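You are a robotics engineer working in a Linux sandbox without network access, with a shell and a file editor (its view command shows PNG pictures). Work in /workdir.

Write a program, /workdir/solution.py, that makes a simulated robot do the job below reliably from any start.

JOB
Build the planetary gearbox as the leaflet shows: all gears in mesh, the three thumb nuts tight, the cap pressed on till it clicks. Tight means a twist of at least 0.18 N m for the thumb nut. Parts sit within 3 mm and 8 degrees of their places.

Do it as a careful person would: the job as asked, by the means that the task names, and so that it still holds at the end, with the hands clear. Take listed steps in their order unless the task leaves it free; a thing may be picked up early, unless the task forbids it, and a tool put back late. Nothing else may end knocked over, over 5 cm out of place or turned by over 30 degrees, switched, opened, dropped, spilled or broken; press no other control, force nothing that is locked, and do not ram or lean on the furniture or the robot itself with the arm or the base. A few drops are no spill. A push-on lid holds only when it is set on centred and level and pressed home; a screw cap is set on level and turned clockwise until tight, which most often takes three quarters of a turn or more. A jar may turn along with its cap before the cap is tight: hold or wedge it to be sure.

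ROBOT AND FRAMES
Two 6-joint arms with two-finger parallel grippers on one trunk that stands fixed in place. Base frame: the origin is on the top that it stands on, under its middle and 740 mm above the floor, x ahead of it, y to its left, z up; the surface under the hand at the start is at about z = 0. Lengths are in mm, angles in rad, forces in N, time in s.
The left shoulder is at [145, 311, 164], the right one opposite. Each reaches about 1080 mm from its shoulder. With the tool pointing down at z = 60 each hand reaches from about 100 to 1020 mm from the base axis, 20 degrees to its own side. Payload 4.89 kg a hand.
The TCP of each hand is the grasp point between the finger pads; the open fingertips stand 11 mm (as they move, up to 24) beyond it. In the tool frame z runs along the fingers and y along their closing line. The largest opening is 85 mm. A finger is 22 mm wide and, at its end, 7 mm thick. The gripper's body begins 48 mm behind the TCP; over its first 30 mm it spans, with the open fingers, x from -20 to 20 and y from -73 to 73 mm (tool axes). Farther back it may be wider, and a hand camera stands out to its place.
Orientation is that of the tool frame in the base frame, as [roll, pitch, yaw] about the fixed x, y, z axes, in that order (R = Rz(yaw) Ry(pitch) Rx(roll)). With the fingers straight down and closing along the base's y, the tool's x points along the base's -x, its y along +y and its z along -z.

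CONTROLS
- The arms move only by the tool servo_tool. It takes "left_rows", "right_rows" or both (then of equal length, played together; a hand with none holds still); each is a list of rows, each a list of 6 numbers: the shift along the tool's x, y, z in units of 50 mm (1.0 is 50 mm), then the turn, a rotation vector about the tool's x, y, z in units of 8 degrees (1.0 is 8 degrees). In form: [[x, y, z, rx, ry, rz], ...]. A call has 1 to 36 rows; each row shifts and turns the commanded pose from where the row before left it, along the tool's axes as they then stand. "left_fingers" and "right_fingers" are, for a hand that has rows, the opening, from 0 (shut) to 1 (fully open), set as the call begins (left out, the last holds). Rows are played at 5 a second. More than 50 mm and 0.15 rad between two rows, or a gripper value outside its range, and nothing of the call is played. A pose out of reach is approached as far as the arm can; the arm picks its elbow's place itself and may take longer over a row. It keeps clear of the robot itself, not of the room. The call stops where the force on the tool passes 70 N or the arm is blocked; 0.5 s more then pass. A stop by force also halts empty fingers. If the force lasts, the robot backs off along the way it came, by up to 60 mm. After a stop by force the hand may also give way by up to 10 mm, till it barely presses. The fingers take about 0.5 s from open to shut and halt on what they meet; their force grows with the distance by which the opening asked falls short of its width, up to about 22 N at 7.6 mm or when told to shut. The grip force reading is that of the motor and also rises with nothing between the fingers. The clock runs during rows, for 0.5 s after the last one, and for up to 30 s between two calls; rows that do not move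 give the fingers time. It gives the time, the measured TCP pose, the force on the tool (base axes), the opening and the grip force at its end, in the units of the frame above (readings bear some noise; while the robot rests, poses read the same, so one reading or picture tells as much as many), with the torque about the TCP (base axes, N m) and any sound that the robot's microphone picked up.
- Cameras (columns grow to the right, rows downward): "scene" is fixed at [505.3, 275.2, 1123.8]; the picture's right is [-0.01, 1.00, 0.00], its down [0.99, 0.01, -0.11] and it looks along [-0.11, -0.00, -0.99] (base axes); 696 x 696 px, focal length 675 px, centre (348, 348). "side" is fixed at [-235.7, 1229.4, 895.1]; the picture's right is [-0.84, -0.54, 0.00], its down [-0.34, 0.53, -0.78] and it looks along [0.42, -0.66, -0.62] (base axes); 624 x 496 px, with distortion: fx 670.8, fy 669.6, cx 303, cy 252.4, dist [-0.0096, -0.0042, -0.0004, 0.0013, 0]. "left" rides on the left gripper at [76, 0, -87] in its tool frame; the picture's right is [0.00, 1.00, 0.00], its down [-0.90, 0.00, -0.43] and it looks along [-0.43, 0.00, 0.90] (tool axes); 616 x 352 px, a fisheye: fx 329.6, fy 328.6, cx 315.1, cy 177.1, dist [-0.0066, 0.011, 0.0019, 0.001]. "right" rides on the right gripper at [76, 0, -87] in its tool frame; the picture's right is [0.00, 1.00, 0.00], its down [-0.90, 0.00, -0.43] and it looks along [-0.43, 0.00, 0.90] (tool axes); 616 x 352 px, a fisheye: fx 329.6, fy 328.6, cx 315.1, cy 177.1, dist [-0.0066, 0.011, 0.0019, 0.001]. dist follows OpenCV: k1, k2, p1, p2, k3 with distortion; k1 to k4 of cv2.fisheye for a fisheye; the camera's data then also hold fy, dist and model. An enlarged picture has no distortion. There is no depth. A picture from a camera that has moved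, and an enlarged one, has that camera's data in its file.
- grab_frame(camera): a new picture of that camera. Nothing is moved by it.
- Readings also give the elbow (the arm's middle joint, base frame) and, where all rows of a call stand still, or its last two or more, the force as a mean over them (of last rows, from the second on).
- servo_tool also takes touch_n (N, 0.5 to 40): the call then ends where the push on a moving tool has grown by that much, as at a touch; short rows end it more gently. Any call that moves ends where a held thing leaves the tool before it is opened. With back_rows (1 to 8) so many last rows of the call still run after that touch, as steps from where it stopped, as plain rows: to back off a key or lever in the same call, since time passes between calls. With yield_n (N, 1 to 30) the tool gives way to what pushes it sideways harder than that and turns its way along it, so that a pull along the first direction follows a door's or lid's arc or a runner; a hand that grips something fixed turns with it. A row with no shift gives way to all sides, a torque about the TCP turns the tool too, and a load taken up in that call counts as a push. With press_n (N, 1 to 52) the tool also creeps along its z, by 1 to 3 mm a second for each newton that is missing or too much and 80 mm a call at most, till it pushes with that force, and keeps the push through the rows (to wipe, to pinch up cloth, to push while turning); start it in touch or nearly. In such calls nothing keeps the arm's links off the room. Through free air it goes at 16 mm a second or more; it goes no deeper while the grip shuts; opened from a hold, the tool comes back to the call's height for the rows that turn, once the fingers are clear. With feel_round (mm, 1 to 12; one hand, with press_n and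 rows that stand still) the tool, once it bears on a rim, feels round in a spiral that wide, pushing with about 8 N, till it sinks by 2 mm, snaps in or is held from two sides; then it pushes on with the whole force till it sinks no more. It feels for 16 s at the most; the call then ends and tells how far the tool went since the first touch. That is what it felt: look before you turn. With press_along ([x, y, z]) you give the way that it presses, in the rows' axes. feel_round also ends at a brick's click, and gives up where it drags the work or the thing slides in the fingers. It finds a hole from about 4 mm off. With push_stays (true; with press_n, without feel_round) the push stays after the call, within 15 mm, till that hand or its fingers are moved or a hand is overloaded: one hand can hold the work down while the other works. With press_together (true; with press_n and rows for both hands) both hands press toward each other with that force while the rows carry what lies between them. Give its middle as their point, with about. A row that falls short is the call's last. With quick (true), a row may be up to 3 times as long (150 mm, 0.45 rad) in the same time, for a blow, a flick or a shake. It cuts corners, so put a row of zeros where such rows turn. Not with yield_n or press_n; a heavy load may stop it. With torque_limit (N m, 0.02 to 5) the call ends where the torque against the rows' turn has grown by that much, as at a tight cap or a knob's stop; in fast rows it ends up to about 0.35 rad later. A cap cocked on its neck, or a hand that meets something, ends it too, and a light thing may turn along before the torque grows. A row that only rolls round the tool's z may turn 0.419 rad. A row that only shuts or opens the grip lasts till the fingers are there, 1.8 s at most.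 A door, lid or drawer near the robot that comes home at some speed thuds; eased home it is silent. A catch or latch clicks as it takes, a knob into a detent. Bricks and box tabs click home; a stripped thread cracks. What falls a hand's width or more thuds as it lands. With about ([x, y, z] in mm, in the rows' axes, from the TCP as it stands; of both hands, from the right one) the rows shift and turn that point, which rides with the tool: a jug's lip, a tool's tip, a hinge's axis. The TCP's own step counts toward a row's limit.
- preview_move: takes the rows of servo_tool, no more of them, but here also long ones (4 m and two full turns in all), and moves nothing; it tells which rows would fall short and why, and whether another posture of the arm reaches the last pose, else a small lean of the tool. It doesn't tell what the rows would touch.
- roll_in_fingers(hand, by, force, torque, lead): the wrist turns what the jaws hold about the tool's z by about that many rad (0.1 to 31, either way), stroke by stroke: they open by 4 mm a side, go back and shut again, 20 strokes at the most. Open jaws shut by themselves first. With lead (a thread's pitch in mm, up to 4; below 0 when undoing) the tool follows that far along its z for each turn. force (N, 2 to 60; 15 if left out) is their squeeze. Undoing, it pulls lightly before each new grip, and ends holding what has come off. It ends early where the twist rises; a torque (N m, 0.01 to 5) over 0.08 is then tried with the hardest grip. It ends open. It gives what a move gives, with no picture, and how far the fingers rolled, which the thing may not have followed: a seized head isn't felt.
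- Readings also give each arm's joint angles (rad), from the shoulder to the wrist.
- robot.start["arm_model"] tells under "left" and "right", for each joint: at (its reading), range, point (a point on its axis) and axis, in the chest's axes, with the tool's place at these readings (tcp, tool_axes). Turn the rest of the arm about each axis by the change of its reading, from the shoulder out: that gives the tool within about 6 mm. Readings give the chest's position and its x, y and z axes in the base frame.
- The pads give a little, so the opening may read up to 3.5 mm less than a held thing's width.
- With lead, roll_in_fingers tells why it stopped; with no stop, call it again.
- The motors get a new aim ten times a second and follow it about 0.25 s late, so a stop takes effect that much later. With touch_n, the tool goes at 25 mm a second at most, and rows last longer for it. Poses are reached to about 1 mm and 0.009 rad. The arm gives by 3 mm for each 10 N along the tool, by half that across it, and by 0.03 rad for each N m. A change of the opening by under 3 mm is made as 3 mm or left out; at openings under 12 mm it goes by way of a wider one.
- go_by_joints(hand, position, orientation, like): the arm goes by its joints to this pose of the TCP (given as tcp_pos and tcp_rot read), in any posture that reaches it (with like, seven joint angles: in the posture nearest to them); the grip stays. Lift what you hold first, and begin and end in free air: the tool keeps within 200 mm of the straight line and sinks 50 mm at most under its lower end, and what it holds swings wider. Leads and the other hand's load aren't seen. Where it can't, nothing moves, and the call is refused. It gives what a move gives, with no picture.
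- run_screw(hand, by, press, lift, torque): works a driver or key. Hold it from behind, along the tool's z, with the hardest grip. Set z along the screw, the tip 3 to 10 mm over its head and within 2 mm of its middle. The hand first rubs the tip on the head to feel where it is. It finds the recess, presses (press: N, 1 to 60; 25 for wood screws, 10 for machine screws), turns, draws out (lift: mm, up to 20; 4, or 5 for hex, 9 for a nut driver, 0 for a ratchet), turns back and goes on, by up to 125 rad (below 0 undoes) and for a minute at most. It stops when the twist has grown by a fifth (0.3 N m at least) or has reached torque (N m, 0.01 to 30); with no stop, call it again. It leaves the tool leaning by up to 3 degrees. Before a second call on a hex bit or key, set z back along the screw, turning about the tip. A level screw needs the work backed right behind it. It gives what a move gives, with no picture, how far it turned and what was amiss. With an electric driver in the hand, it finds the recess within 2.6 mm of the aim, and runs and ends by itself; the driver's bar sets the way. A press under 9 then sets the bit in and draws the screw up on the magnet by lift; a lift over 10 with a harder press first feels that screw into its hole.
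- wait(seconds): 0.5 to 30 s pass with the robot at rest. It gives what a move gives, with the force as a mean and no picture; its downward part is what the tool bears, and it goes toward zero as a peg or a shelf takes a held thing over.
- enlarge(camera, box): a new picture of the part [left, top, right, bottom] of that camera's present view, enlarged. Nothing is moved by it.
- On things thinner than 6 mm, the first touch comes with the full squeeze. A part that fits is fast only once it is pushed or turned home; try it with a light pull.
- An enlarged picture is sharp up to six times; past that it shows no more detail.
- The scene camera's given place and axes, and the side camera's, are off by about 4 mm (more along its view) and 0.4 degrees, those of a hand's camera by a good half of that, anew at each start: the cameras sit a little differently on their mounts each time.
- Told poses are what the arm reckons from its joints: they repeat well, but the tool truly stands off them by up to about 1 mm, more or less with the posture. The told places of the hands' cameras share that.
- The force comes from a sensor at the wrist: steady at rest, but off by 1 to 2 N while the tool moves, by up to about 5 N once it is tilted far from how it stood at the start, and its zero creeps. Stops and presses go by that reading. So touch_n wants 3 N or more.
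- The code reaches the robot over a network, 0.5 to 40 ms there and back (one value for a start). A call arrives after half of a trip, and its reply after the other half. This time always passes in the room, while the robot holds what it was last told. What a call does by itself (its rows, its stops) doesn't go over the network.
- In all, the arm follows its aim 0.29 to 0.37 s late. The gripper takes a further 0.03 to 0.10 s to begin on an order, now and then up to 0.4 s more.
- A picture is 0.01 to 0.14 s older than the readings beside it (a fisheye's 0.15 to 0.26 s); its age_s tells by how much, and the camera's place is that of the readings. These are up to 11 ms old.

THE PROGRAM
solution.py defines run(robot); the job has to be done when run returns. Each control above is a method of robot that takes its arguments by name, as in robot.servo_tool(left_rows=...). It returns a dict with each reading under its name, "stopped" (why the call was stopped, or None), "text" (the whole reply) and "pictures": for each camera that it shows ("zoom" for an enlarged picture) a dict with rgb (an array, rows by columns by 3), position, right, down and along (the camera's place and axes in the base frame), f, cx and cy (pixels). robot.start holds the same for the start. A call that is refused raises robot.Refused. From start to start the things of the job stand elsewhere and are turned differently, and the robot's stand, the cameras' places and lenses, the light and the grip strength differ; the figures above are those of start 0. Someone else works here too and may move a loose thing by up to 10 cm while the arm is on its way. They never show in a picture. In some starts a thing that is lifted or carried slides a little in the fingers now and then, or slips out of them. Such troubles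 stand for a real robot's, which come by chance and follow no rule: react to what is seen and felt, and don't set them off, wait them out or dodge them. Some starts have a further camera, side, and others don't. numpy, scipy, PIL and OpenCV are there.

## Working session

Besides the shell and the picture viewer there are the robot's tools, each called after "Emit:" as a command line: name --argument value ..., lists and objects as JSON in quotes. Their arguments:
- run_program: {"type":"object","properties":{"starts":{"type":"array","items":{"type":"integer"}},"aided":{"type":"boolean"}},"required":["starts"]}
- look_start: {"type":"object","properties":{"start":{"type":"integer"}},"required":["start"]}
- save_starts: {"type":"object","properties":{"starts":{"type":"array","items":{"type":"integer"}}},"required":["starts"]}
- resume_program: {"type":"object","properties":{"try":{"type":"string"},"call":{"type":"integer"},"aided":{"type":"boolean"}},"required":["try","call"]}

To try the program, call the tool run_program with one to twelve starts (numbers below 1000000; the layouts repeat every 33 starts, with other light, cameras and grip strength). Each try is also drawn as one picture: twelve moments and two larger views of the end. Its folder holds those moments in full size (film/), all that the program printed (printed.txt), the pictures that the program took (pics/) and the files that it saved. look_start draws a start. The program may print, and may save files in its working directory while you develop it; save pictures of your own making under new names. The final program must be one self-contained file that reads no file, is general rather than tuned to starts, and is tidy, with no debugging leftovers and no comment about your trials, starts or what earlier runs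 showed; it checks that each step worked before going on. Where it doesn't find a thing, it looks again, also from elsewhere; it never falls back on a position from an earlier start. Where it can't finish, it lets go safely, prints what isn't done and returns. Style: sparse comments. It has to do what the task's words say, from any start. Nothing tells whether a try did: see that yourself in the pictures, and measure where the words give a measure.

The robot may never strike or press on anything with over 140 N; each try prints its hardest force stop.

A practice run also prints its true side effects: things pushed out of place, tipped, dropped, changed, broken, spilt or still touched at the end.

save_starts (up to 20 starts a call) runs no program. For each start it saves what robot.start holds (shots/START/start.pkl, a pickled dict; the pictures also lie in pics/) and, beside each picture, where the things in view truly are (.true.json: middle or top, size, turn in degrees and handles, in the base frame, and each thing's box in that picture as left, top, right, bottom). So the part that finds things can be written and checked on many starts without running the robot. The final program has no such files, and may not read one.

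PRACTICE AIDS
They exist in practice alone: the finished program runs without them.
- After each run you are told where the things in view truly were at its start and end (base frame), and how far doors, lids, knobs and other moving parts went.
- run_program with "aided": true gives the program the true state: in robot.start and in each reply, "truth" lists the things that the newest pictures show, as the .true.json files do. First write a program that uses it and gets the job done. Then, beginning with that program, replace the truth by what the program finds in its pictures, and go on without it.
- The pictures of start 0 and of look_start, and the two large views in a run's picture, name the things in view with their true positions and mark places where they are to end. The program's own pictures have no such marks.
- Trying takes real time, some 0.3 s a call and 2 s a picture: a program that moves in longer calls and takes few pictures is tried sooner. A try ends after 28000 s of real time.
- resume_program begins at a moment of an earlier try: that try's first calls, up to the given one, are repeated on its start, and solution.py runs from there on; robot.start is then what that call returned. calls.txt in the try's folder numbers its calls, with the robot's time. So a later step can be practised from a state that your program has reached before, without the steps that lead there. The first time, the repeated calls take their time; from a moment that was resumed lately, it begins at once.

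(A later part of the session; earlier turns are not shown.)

```bash
cd /workdir && cat src/j_hands.py
```

```text
# ---------------------------------------------------------------- handling the parts

class Grip(NamedTuple):
    """Fingertips at a height of the part, on a width, for each (x, y, side of the hand camera) in spots."""
    height: float
    width: float
    spots: np.ndarray

    def tools(self, lean=0.0):
        """The tool's poses in the part's frame."""
        slant = frame(R=turn([0, lean, 0])) @ frame((-11 * np.sin(-lean), 0, 0))
        raised = 11 * abs(np.sin(lean)) * (1 - abs(np.sin(lean)))
        return np.array([downward((x, y, self.height + raised), yaw) @ slant @ frame(-UP * tip_length(self.width))
                         for x, y, yaw in self.spots])


def all_round(step=15, first=0.0, x=0.0):
    return np.array([(x, 0, yaw) for yaw in np.radians(np.arange(first, 360, step))])


ON_WALL = np.array([(*polar(48.5, angle)[:2], angle + side * np.pi / 2) for side in (-1, 1)
                    for angle in np.add.outer(POSTS, np.radians([30, 40, 60, 80, 90])).ravel()])

# The first grip is the one for fitting; any may serve to move the part on the bench.
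GRIPS = {'bearing': [Grip(2.8, 28, all_round()), Grip(1.2, 28, all_round())],
         'output carrier': [Grip(33, 12, all_round(60, 30))],
         'middle carrier': [Grip(26.3, 12, all_round(60, 30))],
         'ring': [Grip(8.8, 12.95, ON_WALL)],
         'planet': [Grip(11.3, 16, all_round()), Grip(1.5, 34.4, all_round(30))],
         'sun': [Grip(22, 11.6, all_round(30))],
         'lid': [Grip(6.8, 38, all_round())],
         'nut': [Grip(8, 24.4, all_round(45, 22.5))],
         'crank': [Grip(3, 22, all_round(180)), Grip(12, 14, all_round(x=36))],
         'cap': [Grip(2.5, 18, all_round())]}
FREE_HEIGHT = 75
RAISE = np.outer([0, 0, 1, 0], [0, 0, 0, 1])


class Hands(Cell):
    """Picks parts up and puts them down."""

    def __init__(self, robot):
        super().__init__(robot)
        self.refused = []

    def effort(self, arm, poses, opening, thing):
        """What it takes to come down to each tool pose; about 1 where it gets too tight."""
        unlike, which = np.unique(np.round(poses, 3).reshape(-1, 4, 4) + 0.0, axis=0, return_inverse=True)
        total = np.maximum(*(self.strain(arm, unlike + z * RAISE, hand_boxes(opening), 5, thing) for z in (0, 90)))
        total += (np.hypot(*(unlike[:, :2, 3] - arm.foot[:2]).T) / 1400) ** 2 + (4 * unlike[:, 2, 1]) ** 2
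        for pose in [pose for name, pose in self.refused if name == arm.name]:
            total += 2 * squeeze(np.linalg.norm((unlike - pose) * [60, 60, 60, 1], axis=(1, 2)), 120)
        return total[which].reshape(np.shape(poses)[:-2])

    def approach(self, arm, pose, by, opening=None):
        """Goes to that far above the pose, and makes sure that the arm can come down to it."""
        above = shifted(pose, UP * by)
        try:
            self.travel(arm, above, [pose], opening)
            if not arm.can_follow(straight(above, shifted(pose, -3 * UP), 15, even)):
                raise NoWay(f'the {arm.name} arm cannot work there')
        except Trouble:
            if not arm.lost_load():
                self.refused = [*self.refused[-7:], (arm.name, pose)]
            raise

    def hover(self, point, height, unlike=()):
        """Brings an open hand over the point to look at it, from none of the sides given; gives its arm."""
        yaws = np.arange(12) * 30 * DEG
        poses = np.array([downward((*point[:2], height), yaw) for yaw in yaws])
        cost = np.array([self.effort(arm, poses, 85, None) + np.linalg.norm(poses - arm.goal, axis=(1, 2)) / 2000
                         + sum(squeeze(abs(wrap(yaws - yaw)), 2.5) for yaw in unlike) for arm in self.arms])
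        which, best = np.unravel_index(cost.argmin(), cost.shape)
        self.approach(self.arms[which], poses[best], 0, 85)
        return self.arms[which]

    def rummage(self, name, point):
        """Looks from three sides for a part near the point that may lie on other things."""
        sides = []
        top = max([thing.cloud[:, 2].max() for thing in self.things if thing.name != 'base'
                   and flat_gap(thing.place, point) < thing.size + 60] + [45])
        while len(sides) < 3 and name in self.missing():
            arm = self.hover(point, 300 + top, sides)
            sides.append(yaw_of(arm.goal))
            self.scan(arm)
            if name not in self.missing():
                break
            view = arm.look(np.r_[point[:2], 0.6 * top], 85 + SHAPES[name].size)
            score, pose = recognise_anyhow(name, view, np.r_[point[:2], 0.6 * top], 90, self.things)
            log('rummage', keep('rummage', view, kind=name, pose=pose, point=np.r_[point[:2], 0.6 * top], things=[(t.name, t.pose) for t in self.things]), name, score, pose[:3, 3], tilt_of(pose) / DEG)  # dev
            if score > least_score(name):
                self.things.append(Thing(name, pose))

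    def locate(self, arm, thing, span):
        """Measures the pose of a loose thing; forgets the thing if it is not there."""
        view = arm.look(thing.middle, thing.size + span).past(self.things, thing)
        shape, spin = thing.shape, 4 * bool(thing.shape.fold)
        T, score = match(shape, view, [thing.pose], span)
        if score < 0.6:
            _, again = recognise(thing.name, view, thing.middle, span + 10, may_lie=True)
            T, score = max((T, score), match(shape, view, [again], 4), key=lambda result: result[1])
        middle = view.on_plane(view.project(apply(T, UP * shape.height / 2)), shape.height / 2)
        flat, flat_score = fit(shape, view, upright(middle * [1, 1, 0], yaw_of(T)), (2, 2, 0.4, 0, 0, spin))
        log('locate', keep('locate', view, kind=thing.name, pose=flat), thing.name, score, flat_score, 'moved', flat[:3, 3] - thing.place, 'free z', T[2, 3], 'tilt', tilt_of(T) / DEG, flat[:3, 3], yaw_of(flat) / DEG)  # dev
        if max(score, flat_score) < least_score(thing.name):
            self.lose(thing)
            raise Trouble(f'the {thing.name} is not where it was seen')
        lies_flat = flat_score > score - 0.04 or (abs(T[2, 3]) < 2.5 and tilt_of(T) < 2 * DEG)
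        thing.pose = flat if lies_flat else T

    def grasp(self, arm, thing, grip, tool):
        """Shuts the fingers on the thing, with the tool at this pose in its frame."""
        top = thing.cloud[:, 2].max()
        tips = apply(thing.pose @ tool, UP * tip_length(grip.width))[2]
        self.approach(arm, thing.pose @ tool, max(FREE_HEIGHT, top + 30) - tips, grip.width + 13)
        self.scan(arm)
        if thing not in self.things:
            raise Trouble(f'the {thing.name} has been moved')
        for span, by in ((22, top + 10 - tips), (9, 0)):
            before = thing.pose @ tool
            self.locate(arm, thing, span)
            turns = [upright(yaw=a) for a in np.linspace(0, 2 * np.pi, thing.shape.fold or 72, endpoint=False)]
            thing.pose = min(thing.pose @ turns, key=lambda T: np.linalg.norm((T @ tool - before)[:3, :3]))
            if np.linalg.norm((thing.pose @ tool - before) * [40, 40, 40, 1]) > 15:
                raise Trouble(f'the {thing.name} has been moved')
            target = shifted(thing.pose @ tool, UP * by)
            over = at_height(target, arm.goal[2, 3] - 2)
            arm.play(straight(arm.goal, over, 5, even) + straight(over, target, 4, even), rest=2, touch_n=6)
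            if arm.stopped and arm.pose[2, 3] - target[2, 3] + by > 2.5:
                raise Trouble(f'the fingers met something at the {thing.name}')
        arm.unloaded = arm.force[2]
        arm.play([arm.goal], 0, rest=3)
        if not -3.8 < arm.width - grip.width < 1.5:
            arm.play([arm.goal], max(grip.width, arm.width) + 13, rest=2)
            raise Trouble(f'the fingers missed the {thing.name}')
        hold = inverse(arm.pose) @ thing.pose
        hold[1, 3] = inverse(tool)[1, 3]
        arm.load, arm.hold, arm.gripped = thing, hold, grip.width

    def pick(self, arm, thing, grip, tool):
        self.grasp(arm, thing, grip, tool)
        low, free, high = (shifted(arm.goal, UP * by) for by in (0, 14, FREE_HEIGHT))
        if not arm.play(straight(low, free, 5, even) + straight(free, high, 16), rest=2):
            raise Trouble(f'the {thing.name} could not be lifted: {arm.stopped}')
        if arm.unloaded - arm.force[2] > 4:
            arm.move(low, 4)
            self.let_go(arm, FREE_HEIGHT)
            raise Trouble(f'the {thing.name} is stuck on something')
        self.check_hold(arm)

    def check_hold(self, arm):
        """Measures how the load sits in the fingers."""
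        thing = arm.load
        view = arm.look(thing.middle, thing.size + 7)
        shape, prior, axes = thing.shape, view.tool @ arm.hold, view.tool[:3, :3]
        pivot, spin = apply(inverse(arm.hold), UP * 20), bool(shape.fold)
        T, score = fit(shape, view, prior, (0.8, 0.4, 0.3, 0.3, 0.7, 3 * spin), axes, pivot=pivot)
        guesses = [turned_about(shifted(prior, axes[:, 2] * z), apply(prior, pivot), axes[:, 1] * lean * DEG) @ turned
                   for z in (0, 4) for lean in (-12, -6, 0, 6, 12) for turned in nearby_turns(shape, 0.12)]
        slid, better = fit(shape, view, search(shape, view, guesses, 6, coloured=False)[0][1],
                           (5, 0.5, 5, 1, 8, 6 * spin), axes, prior=prior, pivot=pivot)
        log('hold', keep('hold', view, kind=thing.name, pose=T, prior=prior, width=arm.width), thing.name, score, better, *[np.r_[(apply(X, pivot) - apply(prior, pivot)) @ axes, rotvec(X @ inverse(prior)) @ axes / DEG] for X in (T, slid)])  # dev
        if max(score, better) < 0.3 or arm.width < arm.gripped - 3.8:
            raise BadHold(f'the {thing.name} does not sit in the fingers as it did')
        thing.pose = slid if better > score + 0.05 else T
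        arm.hold = inverse(view.tool) @ thing.pose

    def let_go(self, arm, rise):
        thing = arm.load
        thing.pose, arm.load = arm.pose @ arm.hold, None
        arm.play([arm.goal], arm.gripped + 6.5, rest=3)
        clear = shifted(arm.goal, UP * min(rise, 24))
        arm.play(straight(arm.goal, clear, 6, even) + straight(clear, shifted(arm.goal, UP * rise)), rest=2)

    def free_spots(self, thing, arms):
        """Places on the bench with room for the thing, which these arms reach with ease."""
        spots = np.mgrid[150:600:25, -550:551:25, 0:1].reshape(3, -1).T.astype(float)
        cost = 2 * squeeze(self.clutter.gap(spots + 20 * UP) - thing.size, 160)
        for other in self.things:
            if other is not thing:
                size = BOARD.radius if other.fitted else other.size
                cost += 2 * squeeze(np.hypot(*(spots - other.middle).T[:2]) - size - thing.size, 40)
        for arm in arms:
            poses = [downward(spot + 25 * UP, heading(spot - arm.foot) - arm.side * np.pi / 2) for spot in spots]
            cost += self.strain(arm, poses, hand_boxes(30), 5, thing)
            cost += squeeze(np.linalg.norm(spots - arm.foot, axis=1) - 240, 120)
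        cost += np.linalg.norm(spots - thing.place, axis=1) / 4000
        best = np.argsort(cost)[:24:2]
        return spots[best], cost[best]

    def put_down(self, arm, fitter):
        """Sets the load upright on a free spot of the bench, where the fitter can take it."""
        thing, grip = arm.load, GRIPS[arm.load.name][0]
        spots, cost = self.free_spots(thing, {arm, fitter})
        poses = np.array([[upright(spot, yaw) for yaw in np.arange(12) * 30 * DEG] for spot in spots])
        tools = poses @ inverse(arm.hold)
        cost = cost[:, None] + self.effort(arm, tools, arm.gripped + 7, thing)
        cost += self.effort(fitter, poses[:, :, None] @ grip.tools(), grip.width + 13, thing).min(2)
        target = tools[np.unravel_index(cost.argmin(), cost.shape)]
        log('put down', thing.name, cost.min(), target[:3, 3])  # dev
        self.approach(arm, target, FREE_HEIGHT)
        arm.move(shifted(target, UP * 12), 5, touch_n=6)
        arm.move(shifted(target, -UP * 0.8), 1.5, touch_n=4)
        self.let_go(arm, FREE_HEIGHT)
```

```bash
cd /workdir && cat src/k_job.py src/z_dev.py build.py
```

```text
# ---------------------------------------------------------------- the job

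class Step(NamedTuple):
    """A part goes to a place in its host's frame, and first meets something that far above it."""
    name: str
    host: str
    at: np.ndarray
    entry: float


STEPS = [Step('bearing', 'base', 38.4 * UP, 5),
         Step('output carrier', 'base', 21.5 * UP, 25),
         Step('ring', 'base', 45.8 * UP, 62.6),
         *[Step('planet', 'output carrier', pin, 17.4) for pin in polar(29.8, PINS, 30.5)],
         Step('middle carrier', 'output carrier', 30.5 * UP, 15.1),
         Step('ring', 'base', 70 * UP, 38.4),
         *[Step('planet', 'middle carrier', pin, 17.4) for pin in polar(29.8, PINS, 23.8)],
         Step('sun', 'middle carrier', 23.8 * UP, 15.1),
         Step('lid', 'base', 94.2 * UP, 38),
         Step('bearing', 'lid', 10 * UP, 28),
         *[Step('nut', 'base', post, 9.6) for post in polar(60, POSTS, 99)],
         Step('crank', 'sun', 36.2 * UP, 20),
         Step('cap', 'sun', 48.2 * UP, 8)]
LET_GO_ABOVE = {'bearing': 2.9, 'planet': 2, 'nut': 7.5, 'cap': 2.5}
PRESS = {'bearing': [12], 'nut': [48], 'cap': [30, 45]}
TOO_TIGHT = 1.0
PITCH, LONGEST_RUN = 1 / (2 * np.pi), 13 * np.pi
TWIST_WANTED, TWIST_NEEDED = 0.26, 0.2


class Job(Hands):
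    def __init__(self, robot):
        super().__init__(robot)
        self.gearbox = None

    def prepare(self):
        self.hunt(lambda: self.named('base'))
        if not self.named('base'):
            raise Trouble('the base was not found')
        for arm in self.arms:
            if not arm.calibrated:
                self.calibrate(arm)
        self.gearbox = Gearbox(self)

    def find(self, name):
        """Makes sure that all parts of this name are known, and gives the loose ones that are to be taken first."""
        for camera in self.cameras:
            if name in self.missing():
                self.scan(camera)
        if name in self.last_seen:
            centre, last = self.gearbox.pose[:3, 3], self.last_seen[name]
            for point in [centre] * (flat_gap(last, centre) < 150) + [last] * (flat_gap(last, centre) > 40):
                self.rummage(name, point)
        self.hunt(lambda: name not in self.missing())
        if name in self.missing():
            raise Hopeless(f'a {name} was not found')
        loose = self.named(name, False)
        return [thing for thing in loose if flat_gap(thing.middle, self.gearbox.pose[:3, 3]) < 90] or loose

    def fetch(self, step, moves_left=2):
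        """Takes a part for the step so that it can be fitted, and gives the arm that holds it."""
        loose = self.find(step.name)
        grip, (seats, unlike) = GRIPS[step.name][0], self.gearbox.seats(step)
        tools, choices = grip.tools(), []
        fitting = {arm: (self.effort(arm, seats[:, None] @ tools + 4 * RAISE, grip.width + 6.5, None)
                         + unlike[:, None]).min(0) for arm in self.arms}
        unavoidable = min(cost.min() for cost in fitting.values())
        for arm, thing in itertools.product(self.arms, loose):
            cost = self.effort(arm, thing.pose @ tools, grip.width + 13, thing) + fitting[arm] - unavoidable
            choices.append((cost.min(), arm, thing, tools[cost.argmin()]))
        cost, arm, thing, tool = min(choices, key=lambda choice: choice[0])
        log('fetch', step.name, arm.name, thing.place, 'cost', cost, 'unavoidable', unavoidable, [round(c[0], 2) for c in choices])  # dev
        if cost > TOO_TIGHT and moves_left:
            self.bring_out(thing, min(self.arms, key=lambda arm: fitting[arm].min()))
            return self.fetch(step, moves_left - 1)
        self.pick(arm, thing, grip, tool)
        return arm

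    def easiest_grip(self, thing, grip, tools):
        """Which arm takes the thing most easily, and with which of the tool poses, as (effort, arm, pose)."""
        cost = np.array([self.effort(arm, thing.pose @ tools, grip.width + 13, thing) for arm in self.arms])
        which, best = np.unravel_index(cost.argmin(), cost.shape)
        return cost.min(), self.arms[which], tools[best]

    def bring_out(self, thing, fitter):
        """Takes a part from where or how it cannot be taken for fitting, and stands it on a free spot."""
        choices = []
        for grip, lean in itertools.product(GRIPS[thing.name], np.radians(np.arange(-48, 49, 16))):
            cost, arm, tool = self.easiest_grip(thing, grip, grip.tools(lean))
            choices.append((cost + 0.6 * lean ** 2, arm, grip, tool))
        cost, arm, grip, tool = min(choices, key=lambda choice: choice[0])
        log('bring out', thing.name, arm.name, cost, lean_of(tool) / DEG)  # dev
        if cost > 3 * TOO_TIGHT:
            self.lose(thing)
            raise Trouble(f'a {thing.name} cannot be taken where it lies')
        self.pick(arm, thing, grip, tool)
        self.put_down(arm, fitter)

    def aim(self, arm, step):
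        """Brings the load over its seat, and gives the tool's pose with the load seated."""
        seats, unlike = self.gearbox.seats(step)
        tools = seats @ inverse(arm.hold)
        best = (self.effort(arm, tools + 4 * RAISE, arm.gripped + 6.5, arm.load) + unlike).argmin()
        top = max(part.cloud[:, 2].max() for part in self.gearbox.parts)
        self.approach(arm, tools[best], max(step.entry + 40, top + 16 - seats[best][2, 3]))
        if step.name == 'crank':
            arm.move(shifted(arm.goal, 26 * arm.goal[:3, 1]), 9, rest=2)
        sabotage(self, arm, step)  # dev
        self.check_hold(arm)
        seats, _ = self.gearbox.seats(step, self.gearbox.measure(arm, self.gearbox.last(step.host)))
        target = min(seats @ inverse(arm.hold), key=lambda T: np.linalg.norm((T - tools[best])[:3, :3]))
        if flat_gap(target[:3, 3], tools[best][:3, 3]) > 15:
            raise Trouble(f'the place of the {step.name} has moved')
        return target

    def lower(self, arm, target, entry, force=9):
        """Feels the load down to the target, and rocks it where it catches; tells whether it got there."""
        axis = apply(target @ arm.hold, 0 * UP)
        twist = min(6 * DEG, 1.4 / arm.load.shape.radius) * bool(arm.load.shape.fold)
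        arm.play(straight(arm.goal, at_height(target, arm.goal[2, 3] - 3), 5, even)
                 + straight(at_height(target, arm.goal[2, 3] - 3), shifted(target, UP * (entry + 5)), 12, even))
        for reach in (0, 0.8, 1.2, 1.8):
            if arm.width < arm.gripped - 5:
                break
            if reach:
                here = at_height(target, arm.goal[2, 3])
                arm.press([shifted(turned_about(here, axis, UP * twist * np.sin(1.5 * a)), polar(reach, a))
                           for a in np.arange(1, 17) * np.pi / 4] + [here], 4)
            arm.move(shifted(target, -0.8 * UP), 2, touch_n=force)
            log('  lower', reach, 'left', arm.pose[:3, 3] - target[:3, 3])  # dev
            if arm.pose[2, 3] - target[2, 3] < 1:
                return True
        return False

    def inspect(self, arm, thing, step):
        """Looks at a part that has been let go of, and gives how far it stands above its seat."""
        view = self.gearbox.locate(arm)
        if thing.size < 50:
            view = arm.look(thing.middle, thing.size + 14)
        place = self.gearbox.place_of(step)
        guesses = [at_height(thing.pose, place[2] + z) for z in np.arange(0, step.entry + 4, 5)]
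        T, score = match(thing.shape, view.past(self.things, thing), guesses, 6)
        level, level_score = fit(thing.shape, view, upright(place, yaw_of(T)), (2, 2, 0, 0, 0, bool(thing.shape.fold)))
        log('inspect', keep('inspect', view, kind=thing.name, pose=T), thing.name, score, T[:3, 3] - place, tilt_of(T) / DEG, 'level', level_score, level[:3, 3] - place)  # dev
        if score < 0.38:
            self.lose(thing)
            raise Trouble(f'the {thing.name} is not where it was put')
        thing.pose = level if level_score > score - 0.04 and flat_gap(level[:3, 3], place) < 1 else T
        return self.gearbox.misfit(thing, step)

    def push(self, arm, thing, step, force):
        """Pushes the part home with the fingertips; on a nut they turn as well."""
        opening = {'nut': 17, 'bearing': 15 * (step.host == 'lid')}.get(step.name, 0)
        top = self.gearbox.place_of(step) + UP * thing.shape.height
        target = downward(top + UP * tip_length(opening), yaw_of(arm.goal))
        arm.move(shifted(target, UP * 25), opening=opening, rest=3)
        arm.move(shifted(target, UP * 8), 5, touch_n=6)
        arm.move(shifted(target, -UP * 4), 1.5, touch_n=5)
        arm.press([arm.goal] * 6, force)
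        log('  pushed', arm.pose[:3, 3] - target[:3, 3], arm.sounds)  # dev
        thing.pushed = True
        thing.fast = self.tighten(arm, force) > TWIST_NEEDED if step.name == 'nut' else 'snap' in arm.sounds
        for rise in (5, 45):
            arm.move(frame(target[:3, 3] + UP * rise, arm.goal[:3, :3]), 9, rest=2)

    def stroke_range(self, arm):
        """How far the wrist can turn back and on."""
        ends = []
        for way in (-1, 1):
            angles = way * np.radians(np.arange(0, 360, 10))
            strain = self.strain(arm, [arm.pose @ upright(yaw=a) for a in angles], hand_boxes(34), 5)
            ends.append(angles[np.logical_and.accumulate(strain < max(strain[0], 0.2) + 0.2)][-1])
        return ends

    def run_down(self, arm):
        """Turns the held nut stroke by stroke until the twist rises; the light grip slips before the base turns."""
        start, (back, on) = arm.goal, self.stroke_range(arm)
        log('range', back / DEG, on / DEG)  # dev
        angle, turned, seated = 0.0, 0.0, False

        def turning(a, b, deeper=0.0):
            shares = np.r_[0, even(int(abs(b - a) / 0.4) + 1)]
            return [arm.goal] + [start @ upright(UP * (deeper + PITCH * (turned + t * max(b - a, 0))), a + t * (b - a))
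                                 for t in shares]
        while not seated and turned < LONGEST_RUN and on > back:
            seated = not arm.play(turning(angle, on, 0.6), arm.gripped - 3, torque_limit=0.075)
            stroke = (yaw_of(start) - yaw_of(arm.goal) - angle + 0.3) % (2 * np.pi) - 0.3
            log('  stroke end' if seated else '  stroke', turned + stroke, arm.torque, arm.force, arm.width)  # dev
            end, turned, angle = angle + stroke, turned + stroke, max(back, on - 3.2) if seated else back
            arm.play(turning(end, angle), arm.gripped + 8.5)
        log('  seat', *nut_state(self, arm))  # dev

    def tighten(self, arm, force):
        """Turns the nut by pressing on its top, which outdoes the grip and holds the base still; gives the twist."""
        twists = [0.0] * 5
        for _ in range(min(int(self.stroke_range(arm)[1] / 0.18), 15)):
            unstrained = shifted(arm.goal, 0.15 * arm.force * [1, 1, 0])
            if arm.press([unstrained, unstrained @ upright(yaw=0.18)], force):
                twists.append(arm.torque[2])
            log('  twist', arm.torque, arm.force, arm.width)  # dev
            if np.mean(twists[-5:]) > TWIST_WANTED:
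                break
        log('  tight', np.round(twists[5:], 2), *nut_state(self, arm))  # dev
        return np.mean(twists[-5:])

    def insert(self, step):
        """Sets a part on its seat; gives the arm that hovers over it, and the part."""
        arm = next((arm for arm in self.arms if arm.load), None) or self.fetch(step)
        thing, target = arm.load, self.aim(arm, step)
        arm.sounds, short = '', LET_GO_ABOVE.get(step.name, 0)
        if not self.lower(arm, shifted(target, UP * short), step.entry - short):
            raise Trouble(f'the {step.name} did not go in')
        if step.name == 'nut':
            arm.move(target, 1, touch_n=4)
            log('  nut on', arm.pose[:3, 3] - target[:3, 3])  # dev
            self.run_down(arm)
        self.let_go(arm, 50)
        return arm, thing

    def resume(self, step):
        """Goes on with a part that already stands at its seat, if there is one."""
        for thing in [] if any(arm.load for arm in self.arms) else self.find(step.name):
            misfit = self.gearbox.misfit(thing, step)
            if step.name == 'nut' and misfit < 7.5 and not (thing.fast and misfit < SEATED):
                grip = GRIPS['nut'][0]
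                arm, tool = self.easiest_grip(thing, grip, grip.tools())[1:]
                self.grasp(arm, thing, grip, tool)
                self.run_down(arm)
                self.let_go(arm, 50)
                return arm, thing
            if misfit < SEATED + 2 * (step.name in PRESS and not thing.pushed):
                return self.hover(thing.place, thing.middle[2] + 100), thing
        return None

    def fit_part(self, step):
        if self.gearbox.lost:
            self.recover(unload=True)
            self.gearbox.locate(self.hover(self.gearbox.pose[:3, 3], HIGH))
        arm, thing = self.resume(step) or self.insert(step)
        misfit = self.inspect(arm, thing, step)
        for force in PRESS.get(step.name, []):
            if not thing.fast and misfit < (SEATED if step.name == 'nut' else 6):
                self.push(arm, thing, step, force)
                misfit = self.inspect(arm, thing, step)
        if misfit > SEATED or (step.name in ('nut', 'cap') and not thing.fast):
            raise Trouble(f'the {step.name} is not seated')
        self.gearbox.add(thing, step)

    def recover(self, unload):
        """Lifts the hands clear, and notes a lost load or puts a doubtful one down."""
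        for arm in self.arms:
            if arm.goal[2, 3] < 190:
                arm.move(at_height(arm.goal, min(arm.goal[2, 3] + 90, 200)), 9, rest=2)
            if arm.lost_load():
                self.lose(arm.load)
                arm.load = None
                self.scan(self.hover(arm.pose[:3, 3], 330))
            if arm.load and unload:
                self.put_down(arm, arm)

    def attempt(self, task, *arguments):
        """Does the task, and begins it again after each trouble for as long as that makes sense."""
        mishaps, trouble, self.leeway = 0, None, 0.0
        while mishaps < 12:
            try:
                if trouble and (not isinstance(trouble, NoWay) or mishaps % 1 == 0):
                    self.recover(isinstance(trouble, (BadHold, NoWay)) or int(mishaps) % 3 == 2)
                return task(*arguments)
            except (Trouble, self.robot.Refused) as error:
                log('TROUBLE', error)  # dev
                trouble = error
                mishaps += 0.25 if isinstance(trouble, NoWay) else 1
                self.leeway = min(self.leeway + 0.04 * isinstance(trouble, NoWay), 0.6)
        raise Hopeless(trouble)

    def retire(self):
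        self.recover(unload=True)
        for arm in self.arms:
            if arm.goal[2, 3] < 250:
                self.travel(arm, at_height(arm.goal, 260))


def run(robot):
    if robot.start['clock'] > 5 and 'probe' in globals(): return probe(robot)  # dev
    robot = Counted(robot)  # dev
    job, done = Job(robot), 0
    try:
        done = restore(job)  # dev
        if not done:  # dev
            job.attempt(job.survey)
            job.attempt(job.prepare)
        for step in STEPS[done:]:
            checkpoint(job, done)  # dev
            job.attempt(job.fit_part, step)
            done += 1
    except Hopeless as reason:
        print(f'Stopped because {reason}. Not fitted:', ', '.join(step.name for step in STEPS[done:]))
    try:
        job.attempt(job.retire)
    except Hopeless as reason:
        print(f'The hands are not clear because {reason}.')


import sys, time, pickle, os
np.set_printoptions(precision=2, suppress=True, linewidth=220)
_LOG = []
def log(*a):
    if not _LOG: _LOG.extend([sys.stdout if os.environ.get('OFFLINE') else open('log.txt', 'w'), time.time()])
    print('%5.0f' % (time.time() - _LOG[1]), *[round(float(x), 2) if isinstance(x, (float, np.floating)) else x for x in a], file=_LOG[0], flush=True)
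def extra(text):
    return ' | '.join(l for l in text.split('\n') if not l.startswith(('left_', 'right_', 'chest', 'head pan', 'left joints', 'right joints', 'clock')))[:420]
_KEEP = [0]
def keep(name, view, **k):
    if os.environ.get('OFFLINE'): return
    _KEEP[0] += 1
    with open('views.pkl', 'ab') as f:
        pickle.dump(dict(k, n=_KEEP[0], name=name, jpg=cv2.imencode('.png', view.rgb)[1].tobytes(), eye=view.eye, axes=view.axes, f=view.f, middle=view.middle, tool=view.tool, wood=view.wood), f)
    return _KEEP[0]
RESUME = None
class Counted:
    def __init__(self, robot):
        self.robot, self.n, self.Refused, self.start, self.now = robot, 0, robot.Refused, robot.start, robot.start
        if RESUME:
            import base64, zlib
            self.saved = pickle.loads(zlib.decompress(base64.b85decode(RESUME))); self.start = self.saved['start']; self.n = self.saved['n']
    def __getattr__(self, k):
        def call(**a):
            self.n += 1
            return getattr(self.robot, k)(**a)
        return call
def checkpoint(job, done):
    log('=== STEP', done, STEPS[done].name, 'call', job.robot.n)
    if os.environ.get('OFFLINE'): return
    start = dict(job.robot.start); start['pictures'] = {k: dict(p, rgb=0 * p['rgb'] + 100) for k, p in start['pictures'].items()}
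    d = dict(done=done, n=job.robot.n, start=start, things=[(t.name, t.pose, t.seat) for t in job.things], parts=[job.things.index(p) for p in job.gearbox.parts], filled=job.clutter.filled, refused=job.refused,
             arms=[{k: v for k, v in vars(a).items() if k not in ('robot', 'lens', 'load')} for a in job.arms], wood=[c.wood for c in job.cameras])
    import zlib
    with open('states.pkl', 'ab') as f: pickle.dump((done, d['n'], zlib.compress(pickle.dumps(d))), f)
def restore(job):
    if not RESUME: return 0
    d = job.robot.saved
    for name, pose, seat in d['things']:
        job.things.append(Thing(name, pose)); job.things[-1].seat = seat
    job.gearbox = Gearbox(job); job.gearbox.parts = [job.things[i] for i in d['parts']]
    job.clutter.filled, job.refused, job.surveyed = d['filled'], d['refused'], True
    for a, v in zip(job.arms, d['arms']): vars(a).update(v); a.read(job.robot.now)
    for c, w in zip(job.cameras, d['wood']): c.wood = w
    return d['done']
_SAB = {}
def sabotage(job, arm, step):
    if not SABOTAGE: return
    k = [i for i, s in enumerate(STEPS) if s is step][0]
    if not _SAB:
        _SAB['rng'] = np.random.default_rng(int(abs(job.robot.start['left_tcp_pos'][0]) * 10) + SABOTAGE)
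        _SAB['first'] = _SAB['rng'].choice([0, 1, 2, 3, 5, 6, 8, 10, 11, 13, 15, 17, 17, 18, 18])
    rng = _SAB['rng']
    if k in _SAB or k < _SAB['first'] or (k > _SAB['first'] and rng.random() < 0.7): _SAB[k] = 0; return
    _SAB[k] = 1
    p = job.gearbox.pose[:3, 3] + polar(85 * np.sqrt(rng.random()), rng.random() * 6.28) - arm.load.middle
    p = p * [1, 1, 0] * (rng.random() > 0.2)
    log('SABOTAGE', p)
    arm.move(shifted(arm.goal, p), 15, rest=1)
    arm.play([arm.goal], arm.gripped + 8, rest=3)
    arm.move(shifted(arm.goal, 25 * UP))
    arm.play([arm.goal], 0, rest=3)
    raise Trouble('dropped on purpose')
SABOTAGE = 0
def nut_state(job, arm):
    view = arm.look(np.r_[arm.pose[:2, 3], 108], 26)
    T, score = match(SHAPES['nut'], view, [upright((*arm.pose[:2, 3], z)) for z in (99, 102, 105)], 5)
    keep('nut', view, kind='nut', pose=T)
    return 'nutyaw', (-yaw_of(T) / DEG) % 45, 'z', T[2, 3] - job.gearbox.pose[2, 3], 'score', score, 'hand', -yaw_of(arm.pose) / DEG
import glob,sys,re
final='final' in sys.argv
s=''.join(open(f).read() for f in sorted(glob.glob('/workdir/src/*.py')) if not (final and 'z_dev' in f))
if final: s=''.join(l for l in s.splitlines(True) if not l.rstrip().endswith('# dev'))
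for a in sys.argv[1:]:
    if a.endswith('.py'): s+='\n\n'+open(a).read()
for a in sys.argv[1:]:
    if '@' in a:
        import pickle,base64
        r,k=a.split('@'); f=open(f'/workdir/runs/{r}/states.pkl','rb')
        while True:
            done,n,blob=pickle.load(f)
            if done==int(k): break
        s+='\nRESUME = %r\n'%base64.b85encode(blob); print('resume at call',n)
if 'sab' in ' '.join(sys.argv): s=s.replace('SABOTAGE = 0','SABOTAGE = '+[a for a in sys.argv if a.startswith('sab')][0][3:])
compile(s,'solution.py','exec')
open('/workdir/solution.py','w').write(s); print(len(s.splitlines()),'lines')
```

```bash
cd /workdir && python3 build.py && ls runs | tail -40 && grep -n "STEP 18" -A60 runs/025_start39/log.txt | cut -c1-220 | head -90
```

```text
1967 lines
019_start14
019_start15
019_start17
019_start18
019_start19
019_start20
019_start21
019_start23
019_start27
019_start28
019_start29
019_start41
020_start41
021_start30
021_start31
021_start32
021_start33
021_start37
021_start43
021_start44
021_start47
021_start52
021_start56
021_start59
021_start74
022_start33
023_start33
024_start33
025_start34
025_start35
025_start36
025_start38
025_start39
025_start40
025_start42
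025_start45
025_start46
025_start48
025_start49
025_start50
830: 2931 === STEP 18 cap call 667
831- 2931 fetch cap left [  93.16 -313.18   -0.02] cost 2.15 unavoidable 0.09 [np.float64(2.15), np.float64(75.05)]
832- 2931 bring out cap left 0.45 [-15.45   4.14   0.  ]
833- 2931 travel left [  94.11 -309.63   97.95] yaw 75.0 extra 0.0 41
834- 2933 park right 0.08 [ -37.72 -879.73  390.  ]
835- 2948   play right 36 {} [  29.7 -819.8  389.8] err [ 0.34  0.82 -0.2 ] F [0.2 0.4 0.3] w 28.7  
836- 2950   play right 5 {} [ -38.  -879.   389.9] err [-0.28  0.73 -0.1 ] F [-0.1  0.3 -0.2] w 28.7  
837- 2960   play left 36 {'left_fingers': 0.36470588235294116} [ 117.2 -277.1  114.5] err [ 0.08 -0.04  0.27] F [ 1.3 -1.6  0.1] w 30.8  
838- 2962   play left 7 {'left_fingers': 0.36470588235294116} [  94.1 -309.5   98. ] err [-0.01  0.13  0.05] F [ 1.4 -1.4  0.1] w 30.8  
839- 2963 TROUBLE the left arm cannot work there
840- 2963 fetch cap left [  93.16 -313.18   -0.02] cost 2.22 unavoidable 0.09 [np.float64(2.22), np.float64(75.05)]
841- 2963 bring out cap right 0.51 [-46.36  12.42   0.  ]
842- 2967 travel right [  96.34 -301.32   90.98] yaw 75.0 extra 0.35 57
843- 2967 park left 0.0 [630.63 605.41 390.  ]
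844- 2983   play left 36 {} [554.6 483.4 389.2] err [-0.19  1.09 -0.8 ] F [ 0.3 -1.2  0.6] w 30.8  
845- 2985   play left 8 {} [630.1 606.2 389.1] err [-0.53  0.79 -0.9 ] F [-0.1 -1.5  0.2] w 30.8  
846- 2995   play right 36 {'right_fingers': 0.36470588235294116} [ 168.2 -175.   389.2] err [ 0.68  1.06 -0.79] F [ 0.4  0.5 -0.3] w 31.5  
847- 3001   play right 23 {'right_fingers': 0.36470588235294116} [  96.8 -300.6   90.6] err [ 0.46  0.72 -0.38] F [0.6 0.8 0. ] w 31.5  
848- 3001 TROUBLE the right arm cannot work there
849- 3001 fetch cap left [  93.16 -313.18   -0.02] cost 2.22 unavoidable 0.09 [np.float64(2.22), np.float64(75.05)]
850- 3002 bring out cap right 0.51 [-46.36  12.42   0.  ]
851- 3002 travel right [  96.34 -301.32   90.98] yaw -105.0 extra 0.0 42
852- 3013   play right 36 {'right_fingers': 0.36470588235294116} [ 106.  -265.1  140. ] err [ 0.04  0.32 -0.98] F [ 0.4  0.8 -0.4] w 31.5  
853- 3015   play right 8 {'right_fingers': 0.36470588235294116} [  96.3 -301.2   90.4] err [-0.04  0.12 -0.58] F [0.5 1.  0.2] w 31.5  
854- 3015 TROUBLE the right arm cannot work there
855- 3015 fetch cap left [  93.16 -313.18   -0.02] cost 2.22 unavoidable 0.09 [np.float64(2.22), np.float64(75.05)]
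856- 3016 bring out cap left 0.69 [-46.36  12.42   0.  ]
857- 3016 travel left [  96.34 -301.32   90.98] yaw -105.0 extra 0.0 42
858- 3019 park right 0.05 [ 157.72 -879.73  390.  ]
859- 3033   play right 36 {} [ 290.6 -516.3  390. ] err [-0.19 -0.1   0.  ] F [-0.1  0.6 -0.2] w 31.5  
860- 3038   play right 22 {} [ 156.6 -878.9  389.2] err [-1.12  0.83 -0.8 ] F [0.5 0.9 0. ] w 31.5  
861- 3047   play left 36 {'left_fingers': 0.36470588235294116} [ 121.1 -207.1  221.7] err [-0.46  0.09 -0.41] F [ 1.  -2.2  0.8] w 30.8  
862- 3049   play left 8 {'left_fingers': 0.36470588235294116} [  96.6 -301.8   90.5] err [ 0.26 -0.48 -0.48] F [ 0.9 -2.3  0.6] w 30.8  
863- 3049 TROUBLE the left arm cannot work there
864- 3053   play left 13 {} [  96.4 -301.5  180.4] err [ 0.03 -0.12 -0.52] F [ 1.5 -1.4  0.3] w 30.8  
865- 3053 fetch cap left [  93.16 -313.18   -0.02] cost 2.33 unavoidable 0.09 [np.float64(2.33), np.float64(75.05)]
866- 3054 bring out cap left 1.01 [-16.    27.71   0.  ]
867- 3054 travel left [  99.84 -309.32   95.25] yaw 30.0 extra 0.02 44
868- 3054 park right 0.24 [ -37.72 -879.73  390.  ]
869- 3058   play right 7 {} [ -38.6 -879.4  389.8] err [-0.88  0.33 -0.2 ] F [ 0.6  0.4 -0.4] w 31.5  
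870- 3069   play left 36 {'left_fingers': 0.36470588235294116} [  99.5 -308.6  102.8] err [-0.01 -0.03 -0.58] F [ 1.8 -1.   1.6] w 30.8  
871- 3073   play left 10 {'left_fingers': 0.36470588235294116} [  99.7 -309.3   99.5] err [-0.14  0.02  4.25] F [ 1.5 -0.8  1.2] w 30.8  
872- 3073 TROUBLE the left arm cannot work there
873- 3073 fetch cap left [  93.16 -313.18   -0.02] cost 2.33 unavoidable 0.09 [np.float64(2.33), np.float64(75.05)]
874- 3073 bring out cap left 1.04 [-27.71 -16.     0.  ]
875- 3073 travel left [  89.31 -306.5    95.25] yaw 120.0 extra 0.0 16
876- 3079   play left 18 {'left_fingers': 0.36470588235294116} [  89.7 -306.3   95.3] err [0.39 0.2  0.05] F [-0.5 -1.9 -0.5] w 30.8  
877- 3079 TROUBLE the left arm cannot work there
878- 3079 fetch cap left [  93.16 -313.18   -0.02] cost 2.33 unavoidable 0.09 [np.float64(2.33), np.float64(75.05)]
879- 3079 bring out cap left 1.13 [-12.42  46.36   0.  ]
880- 3079 travel left [ 105.02 -310.     90.98] yaw -165.0 extra 0.0 27
881- 3079 park right 0.2 None
882- 3086   play left 29 {'left_fingers': 0.36470588235294116} [ 110.9 -308.4  100. ] err [5.88 1.6  9.02] F [ 2.6 -1.   2.1] w 30.8 out of reach left hand out of reach, approached as far as the arm can: row 27 (row 27: 
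883- 3086 TROUBLE the left arm did not get there: out of reach
884- 3089   play left 13 {} [ 111.4 -308.2  190.4] err [0.21 0.14 0.54] F [ 3.1 -0.3  2.3] w 30.8  
885- 3089 fetch cap left [  93.16 -313.18   -0.02] cost 2.33 unavoidable 0.09 [np.float64(2.33), np.float64(75.05)]
886- 3089 bring out cap left 1.16 [-33.94 -33.94   0.  ]
887- 3089 travel left [  84.48 -304.5    90.98] yaw -45.0 extra 0.05 58
888- 3099   play left 36 {'left_fingers': 0.36470588235294116} [  90.9 -306.2  190.9] err [-0.29 -0.75  0.91] F [ 0.  -2.4 -0.6] w 30.8  
889- 3105   play left 24 {'left_fingers': 0.36470588235294116} [  84.  -304.9   94.4] err [-0.48 -0.4   3.42] F [-0.5 -2.4 -0.2] w 30.8  
890- 3105 TROUBLE the left arm cannot work there
```

```bash
cd /workdir && grep -n "STEP 18" -A50 runs/018_start6/log.txt | cut -c1-220 | head -70
```

```text
713: 2765 === STEP 18 cap call 598
714- 2765 fetch cap left [  91.66 -309.69    0.01] cost 1.83 unavoidable 0.09 [np.float64(1.83), np.float64(74.01)]
715- 2765 bring out cap left 0.39 [-15.45   4.14   0.  ]
716- 2765 travel left [  92.61 -306.15   97.95] yaw 75.0 extra 0.0 29
717- 2767 park right 0.07 [ -37.72 -879.73  390.  ]
718- 2776   play right 36 {} [  28.5 -819.6  388.7] err [-0.94  0.89 -1.3 ] F [-1.2  0.1 -0.3] w 28.8  
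719- 2778   play right 5 {} [ -38.8 -879.   388. ] err [-1.08  0.73 -2.  ] F [-0.3  0.  -0.6] w 28.8  
720- 2784   play left 31 {'left_fingers': 0.36470588235294116} [  93.9 -308.3  101.3] err [ 1.29 -2.15  3.35] F [ 1.5  0.2 -0.2] w 30.7  
721- 2787 locate 210 cap 0.93 0.93 moved [-0.01  1.3   0.1 ] free z -0.08 tilt 0.84 [  91.66 -308.39    0.11] -0.0
722- 2791   play left 17 {'touch_n': 6} [  92.4 -305.1   45.7] err [-0.21 -0.25  0.63] F [ 1.4 -0.4 -0.3] w 30.7  
723- 2792 locate 211 cap 0.9 0.9 moved [ 0.06 -0.13  0.14] free z 0.03 tilt 0.77 [  91.71 -308.52    0.25] -0.0
724- 2795   play left 7 {'touch_n': 6} [  93.  -304.5   28.9] err [0.34 0.48 0.16] F [ 1.3 -0.3 -0.2] w 30.7  
725- 2797   play left 4 {'left_fingers': 0.0} [  93.1 -304.6   29. ] err [0.33 0.22 0.21] F [ 0.9 -0.3  0.3] w 17.6  
726- 2801   play left 9 {} [  93.1 -304.3  104.2] err [0.24 0.46 0.36] F [ 0.8 -0.8 -0.6] w 17.6  
727- 2803 hold 212 cap 0.66 0.66 [-0.27 -0.06  0.22  0.12 -1.08  0.  ] [-0.41 -0.06  0.44  0.25 -1.24  0.  ]
728- 2804 put down cap 0.27 [149.04  28.99  28.99]
729- 2804 travel left [149.04  28.99 103.99] yaw 105.23 extra 0.0 12
730- 2812   play left 14 {} [150.1  29.  103.1] err [ 1.06  0.01 -0.89] F [ 1.1 -1.3 -0.7] w 17.6  
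731- 2818   play left 13 {'touch_n': 6} [150.2  28.4  39.8] err [ 1.16 -0.59 -1.19] F [ 0.7 -0.8  0.7] w 17.6  
732- 2823   play left 9 {'touch_n': 4} [150.   28.1  28.8] err [ 0.96 -0.89  0.61] F [ 1.8 -1.1  1.3] w 17.6 stopped in row 9 (left hand): the force on the tool changed by as much as was asked; the commanded pose now lie
733- 2825   play left 4 {'left_fingers': 0.28823529411764703} [150.   28.   28.7] err [ 0.83 -0.87 -0.18] F [ 1.7 -1.2  0.8] w 24.8  
734- 2828   play left 9 {} [149.7  28.9 103.8] err [ 0.43  0.14 -0.06] F [ 1.3 -0.2 -0.7] w 24.8  
735- 2828 fetch cap right [150.94  24.11  -0.2 ] cost 0.1 unavoidable 0.09 [np.float64(0.17), np.float64(0.1)]
736- 2831 travel right [150.95  24.11  98.88] yaw 29.85 extra 0.04 104
737- 2831 park left 0.0 [507.   565.24 390.  ]
738- 2843   play left 36 {} [508.1 565.6 387.5] err [ 1.1   0.36 -2.5 ] F [ 0.4 -0.6 -0.1] w 24.8  
739- 2852   play right 36 {'right_fingers': 0.36470588235294116} [ 266.  -488.3  391.1] err [-1.57  0.86  1.35] F [-0.6 -0.1 -0.7] w 31.7  
740- 2862   play right 36 {'right_fingers': 0.36470588235294116} [ 223.7 -177.3  391.3] err [-1.77  0.76  1.55] F [-0.4 -0.1 -0.5] w 31.7  
741- 2871   play right 34 {'right_fingers': 0.36470588235294116} [150.5  25.4 100.7] err [-0.45  1.29  1.82] F [-0.4  0.1 -0.8] w 31.7  
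742- 2875 locate 214 cap 0.92 0.93 moved [-0.31  1.02 -0.05] free z -0.43 tilt 0.52 [150.63  25.13  -0.24] 29.85
743- 2879   play right 16 {'touch_n': 6} [150.9  26.9  46.6] err [0.27 1.77 0.96] F [-1.   0.1 -0.8] w 31.7  
744- 2880 locate 215 cap 0.92 0.92 moved [-0.19  0.04 -0.21] free z -0.74 tilt 0.62 [150.44  25.18  -0.45] 29.85
745- 2883   play right 8 {'touch_n': 6} [150.9  26.   26.4] err [0.46 0.82 0.47] F [-0.6  0.2 -0.3] w 31.7  
746- 2887   play right 4 {'right_fingers': 0.0} [150.9  26.   26.4] err [0.4  0.72 0.41] F [-0.6  0.1 -0.1] w 17.6  
747- 2891   play right 9 {} [150.2  26.3 101.6] err [-0.35  0.93  0.56] F [-0.8  0.2 -1.4] w 17.6  
748- 2892 hold 216 cap 0.65 0.65 [-0.21  0.01  0.26 -0.04 -0.73  0.  ] [-0.3   0.01  0.4  -0.07 -0.87  0.  ]
749- 2892 travel right [318.14 -98.22 199.6 ] yaw -121.04 extra 0.01 31
750- 2906   play right 33 {} [317.8 -97.4 200.6] err [-0.34  0.82  1.  ] F [-0.8  0.2 -0.2] w 17.6  
751- 2908 hold 217 cap 0.6 0.6 [-0.05 -0.    0.04  0.01 -0.12 -0.  ] [-0.03 -0.   -0.01 -0.01 -0.17 -0.  ]
752- 2911 gearbox 218 0.84 [318.54 -97.62   0.33] 88.68 moved [-0.03 -0.02 -0.16]
753- 2911   turn sun -0.53 0.74 192
754- 2911   turn sun 0.01 0.73 190
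755- 2911   host sun 0.81 [0.   0.07 0.  ] 0.0 c 10.55
756- 2915   play right 4 {} [318.  -97.6 165.5] err [-0.1   0.58  1.02] F [-0.8  0.1 -0.8] w 17.6  
757- 2921   play right 6 {'touch_n': 9} [317.7 -97.8 154. ] err [-0.4   0.38  0.82] F [-0.9 -0.1 -0.6] w 17.6  
758- 2921   lower 0 left [-0.4   0.38  0.02]
759- 2925   play right 4 {'right_fingers': 0.28823529411764703} [317.7 -97.8 154. ] err [-0.35  0.33  0.72] F [-0.9 -0.1 -0.5] w 24.8  
760- 2929   play right 8 {} [317.4 -98.  203.8] err [-0.61  0.09  0.43] F [-0.5 -0.1 -0.7] w 24.8  
761- 2932 gearbox 219 0.84 [318.56 -97.64   0.39] 88.61 moved [ 0.02 -0.02  0.06]
762- 2934 inspect 220 cap 0.89 [-0.24  0.2   1.41] 0.37 level 0.89 [0.03 0.7  0.  ]
763- 2936   play right 4 {'right_fingers': 0.0} [318.3 -97.6 185.6] err [-0.26  0.04  0.51] F [-1.1 -0.4 -0.1] w 0.0  
```

```bash
cd /workdir && grep -h "out of reach" runs/0*/log.txt | cut -c90-700 | sort | uniq | head -40; cat probe.py | head -40; sed -n 1,20p runs/025_start39/calls.txt | cut -c1-200; grep -n preview runs/025_start39/calls.txt | tail -5 | cut -c1-400
```

```text
 w 85.0  left hand out of reach, approached as far as the arm can: row 11 (row 11: joint 1 at its end (1 is at the shoulder); short by 3.0 mm and 0.017 rad)
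 w 85.0  left hand out of reach, approached as far as the arm can: row 26 (row 26: joint 1 at its end (1 is at the shoulder); short by 4.0 mm and 0.017 rad)
.06  1.6   0.15] F [ 2.2 -1.9  0.6] w 30.8 out of reach left hand out of reach, approached as far as the arm can: row 31 (row 31: the arm would meet the robot's body; short by 0.0 mm and 0.105 rad)
0  left hand out of reach, approached as far as the arm can: row 16 (row 16: joint 1 at its end (1 is at the shoulder); short by 4.0 mm and 0.017 rad)
0  left hand out of reach, approached as far as the arm can: row 3 (row 3: joint 1 at its end (1 is at the shoulder); short by 3.0 mm and 0.017 rad)
0.1] w 85.2  right hand out of reach, approached as far as the arm can: row 14 (row 14: joint 1 at its end (1 is at the shoulder); short by 3.0 mm and 0.017 rad)
0.2] w 85.2  right hand out of reach, approached as far as the arm can: row 3 (row 3: joint 1 at its end (1 is at the shoulder); short by 3.0 mm and 0.017 rad)
18 1.5  9.92] F [ 2.8 -0.3  2.6] w 30.8 out of reach left hand out of reach, approached as far as the arm can: row 27 (row 27: the arm would meet the robot's body; short by 12.0 mm and 0.0 rad)
4  0. ] w 85.2  right hand out of reach, approached as far as the arm can: row 5 (row 5: joint 1 at its end (1 is at the shoulder); short by 3.0 mm and 0.017 rad)
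5 -0.2] w 85.2  right hand out of reach, approached as far as the arm can: row 8 (row 8: joint 1 at its end (1 is at the shoulder); short by 3.0 mm and 0.017 rad)
78 1.4  9.62] F [ 3.  -0.1  2.4] w 30.8 out of reach left hand out of reach, approached as far as the arm can: row 27 (row 27: the arm would meet the robot's body; short by 12.0 mm and 0.0 rad)
88 1.6  9.02] F [ 2.6 -1.   2.1] w 30.8 out of reach left hand out of reach, approached as far as the arm can: row 27 (row 27: the arm would meet the robot's body; short by 12.0 mm and 0.0 rad)
99 13.68  5.65] F [-0.3  1.7  1. ] w 35.2 out of reach left hand out of reach, approached as far as the arm can: row 33 (row 33: the arm would meet the other arm; short by 3.0 mm and 0.0 rad)
def probe(robot):
    robot = Counted(robot); job = Job(robot); restore(job)
    for arm in job.arms: arm.goal = arm.pose; arm.opening = arm.width
    nut = min(job.named('nut'), key=lambda t: flat_gap(t.place, np.array(NUT)))
    nut.pose = upright(job.gearbox.place_of(STEPS[14]))
    arm = job.arms[0]; arm.move(shifted(arm.goal, 50 * UP), 9, rest=2)
    for k in (14, 15):
        log('=== STEP', k, 'nut')
        job.attempt(job.fit_part, STEPS[k])
    job.attempt(job.retire)
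NUT = (137.8, 15.8, 0)
1 1.5 s servo_tool
2 3.1 s servo_tool
3 7.3 s servo_tool
4 11.8 s servo_tool
5 15.4 s servo_tool
6 15.4 s enlarge
7 15.4 s enlarge
8 15.9 s enlarge
9 16.3 s enlarge
10 17.4 s enlarge
11 18.0 s enlarge
12 18.7 s enlarge
13 18.9 s enlarge
14 22.8 s servo_tool
15 22.8 s enlarge
16 22.9 s enlarge
17 23.1 s enlarge
18 23.2 s enlarge
19 24.4 s enlarge
20 28.6 s servo_tool
770:770 1688.3 s preview_move
779:779 1750.7 s preview_move
782:782 1761.6 s preview_move
786:786 1785.9 s preview_move
791:791 1801.8 s preview_move
```

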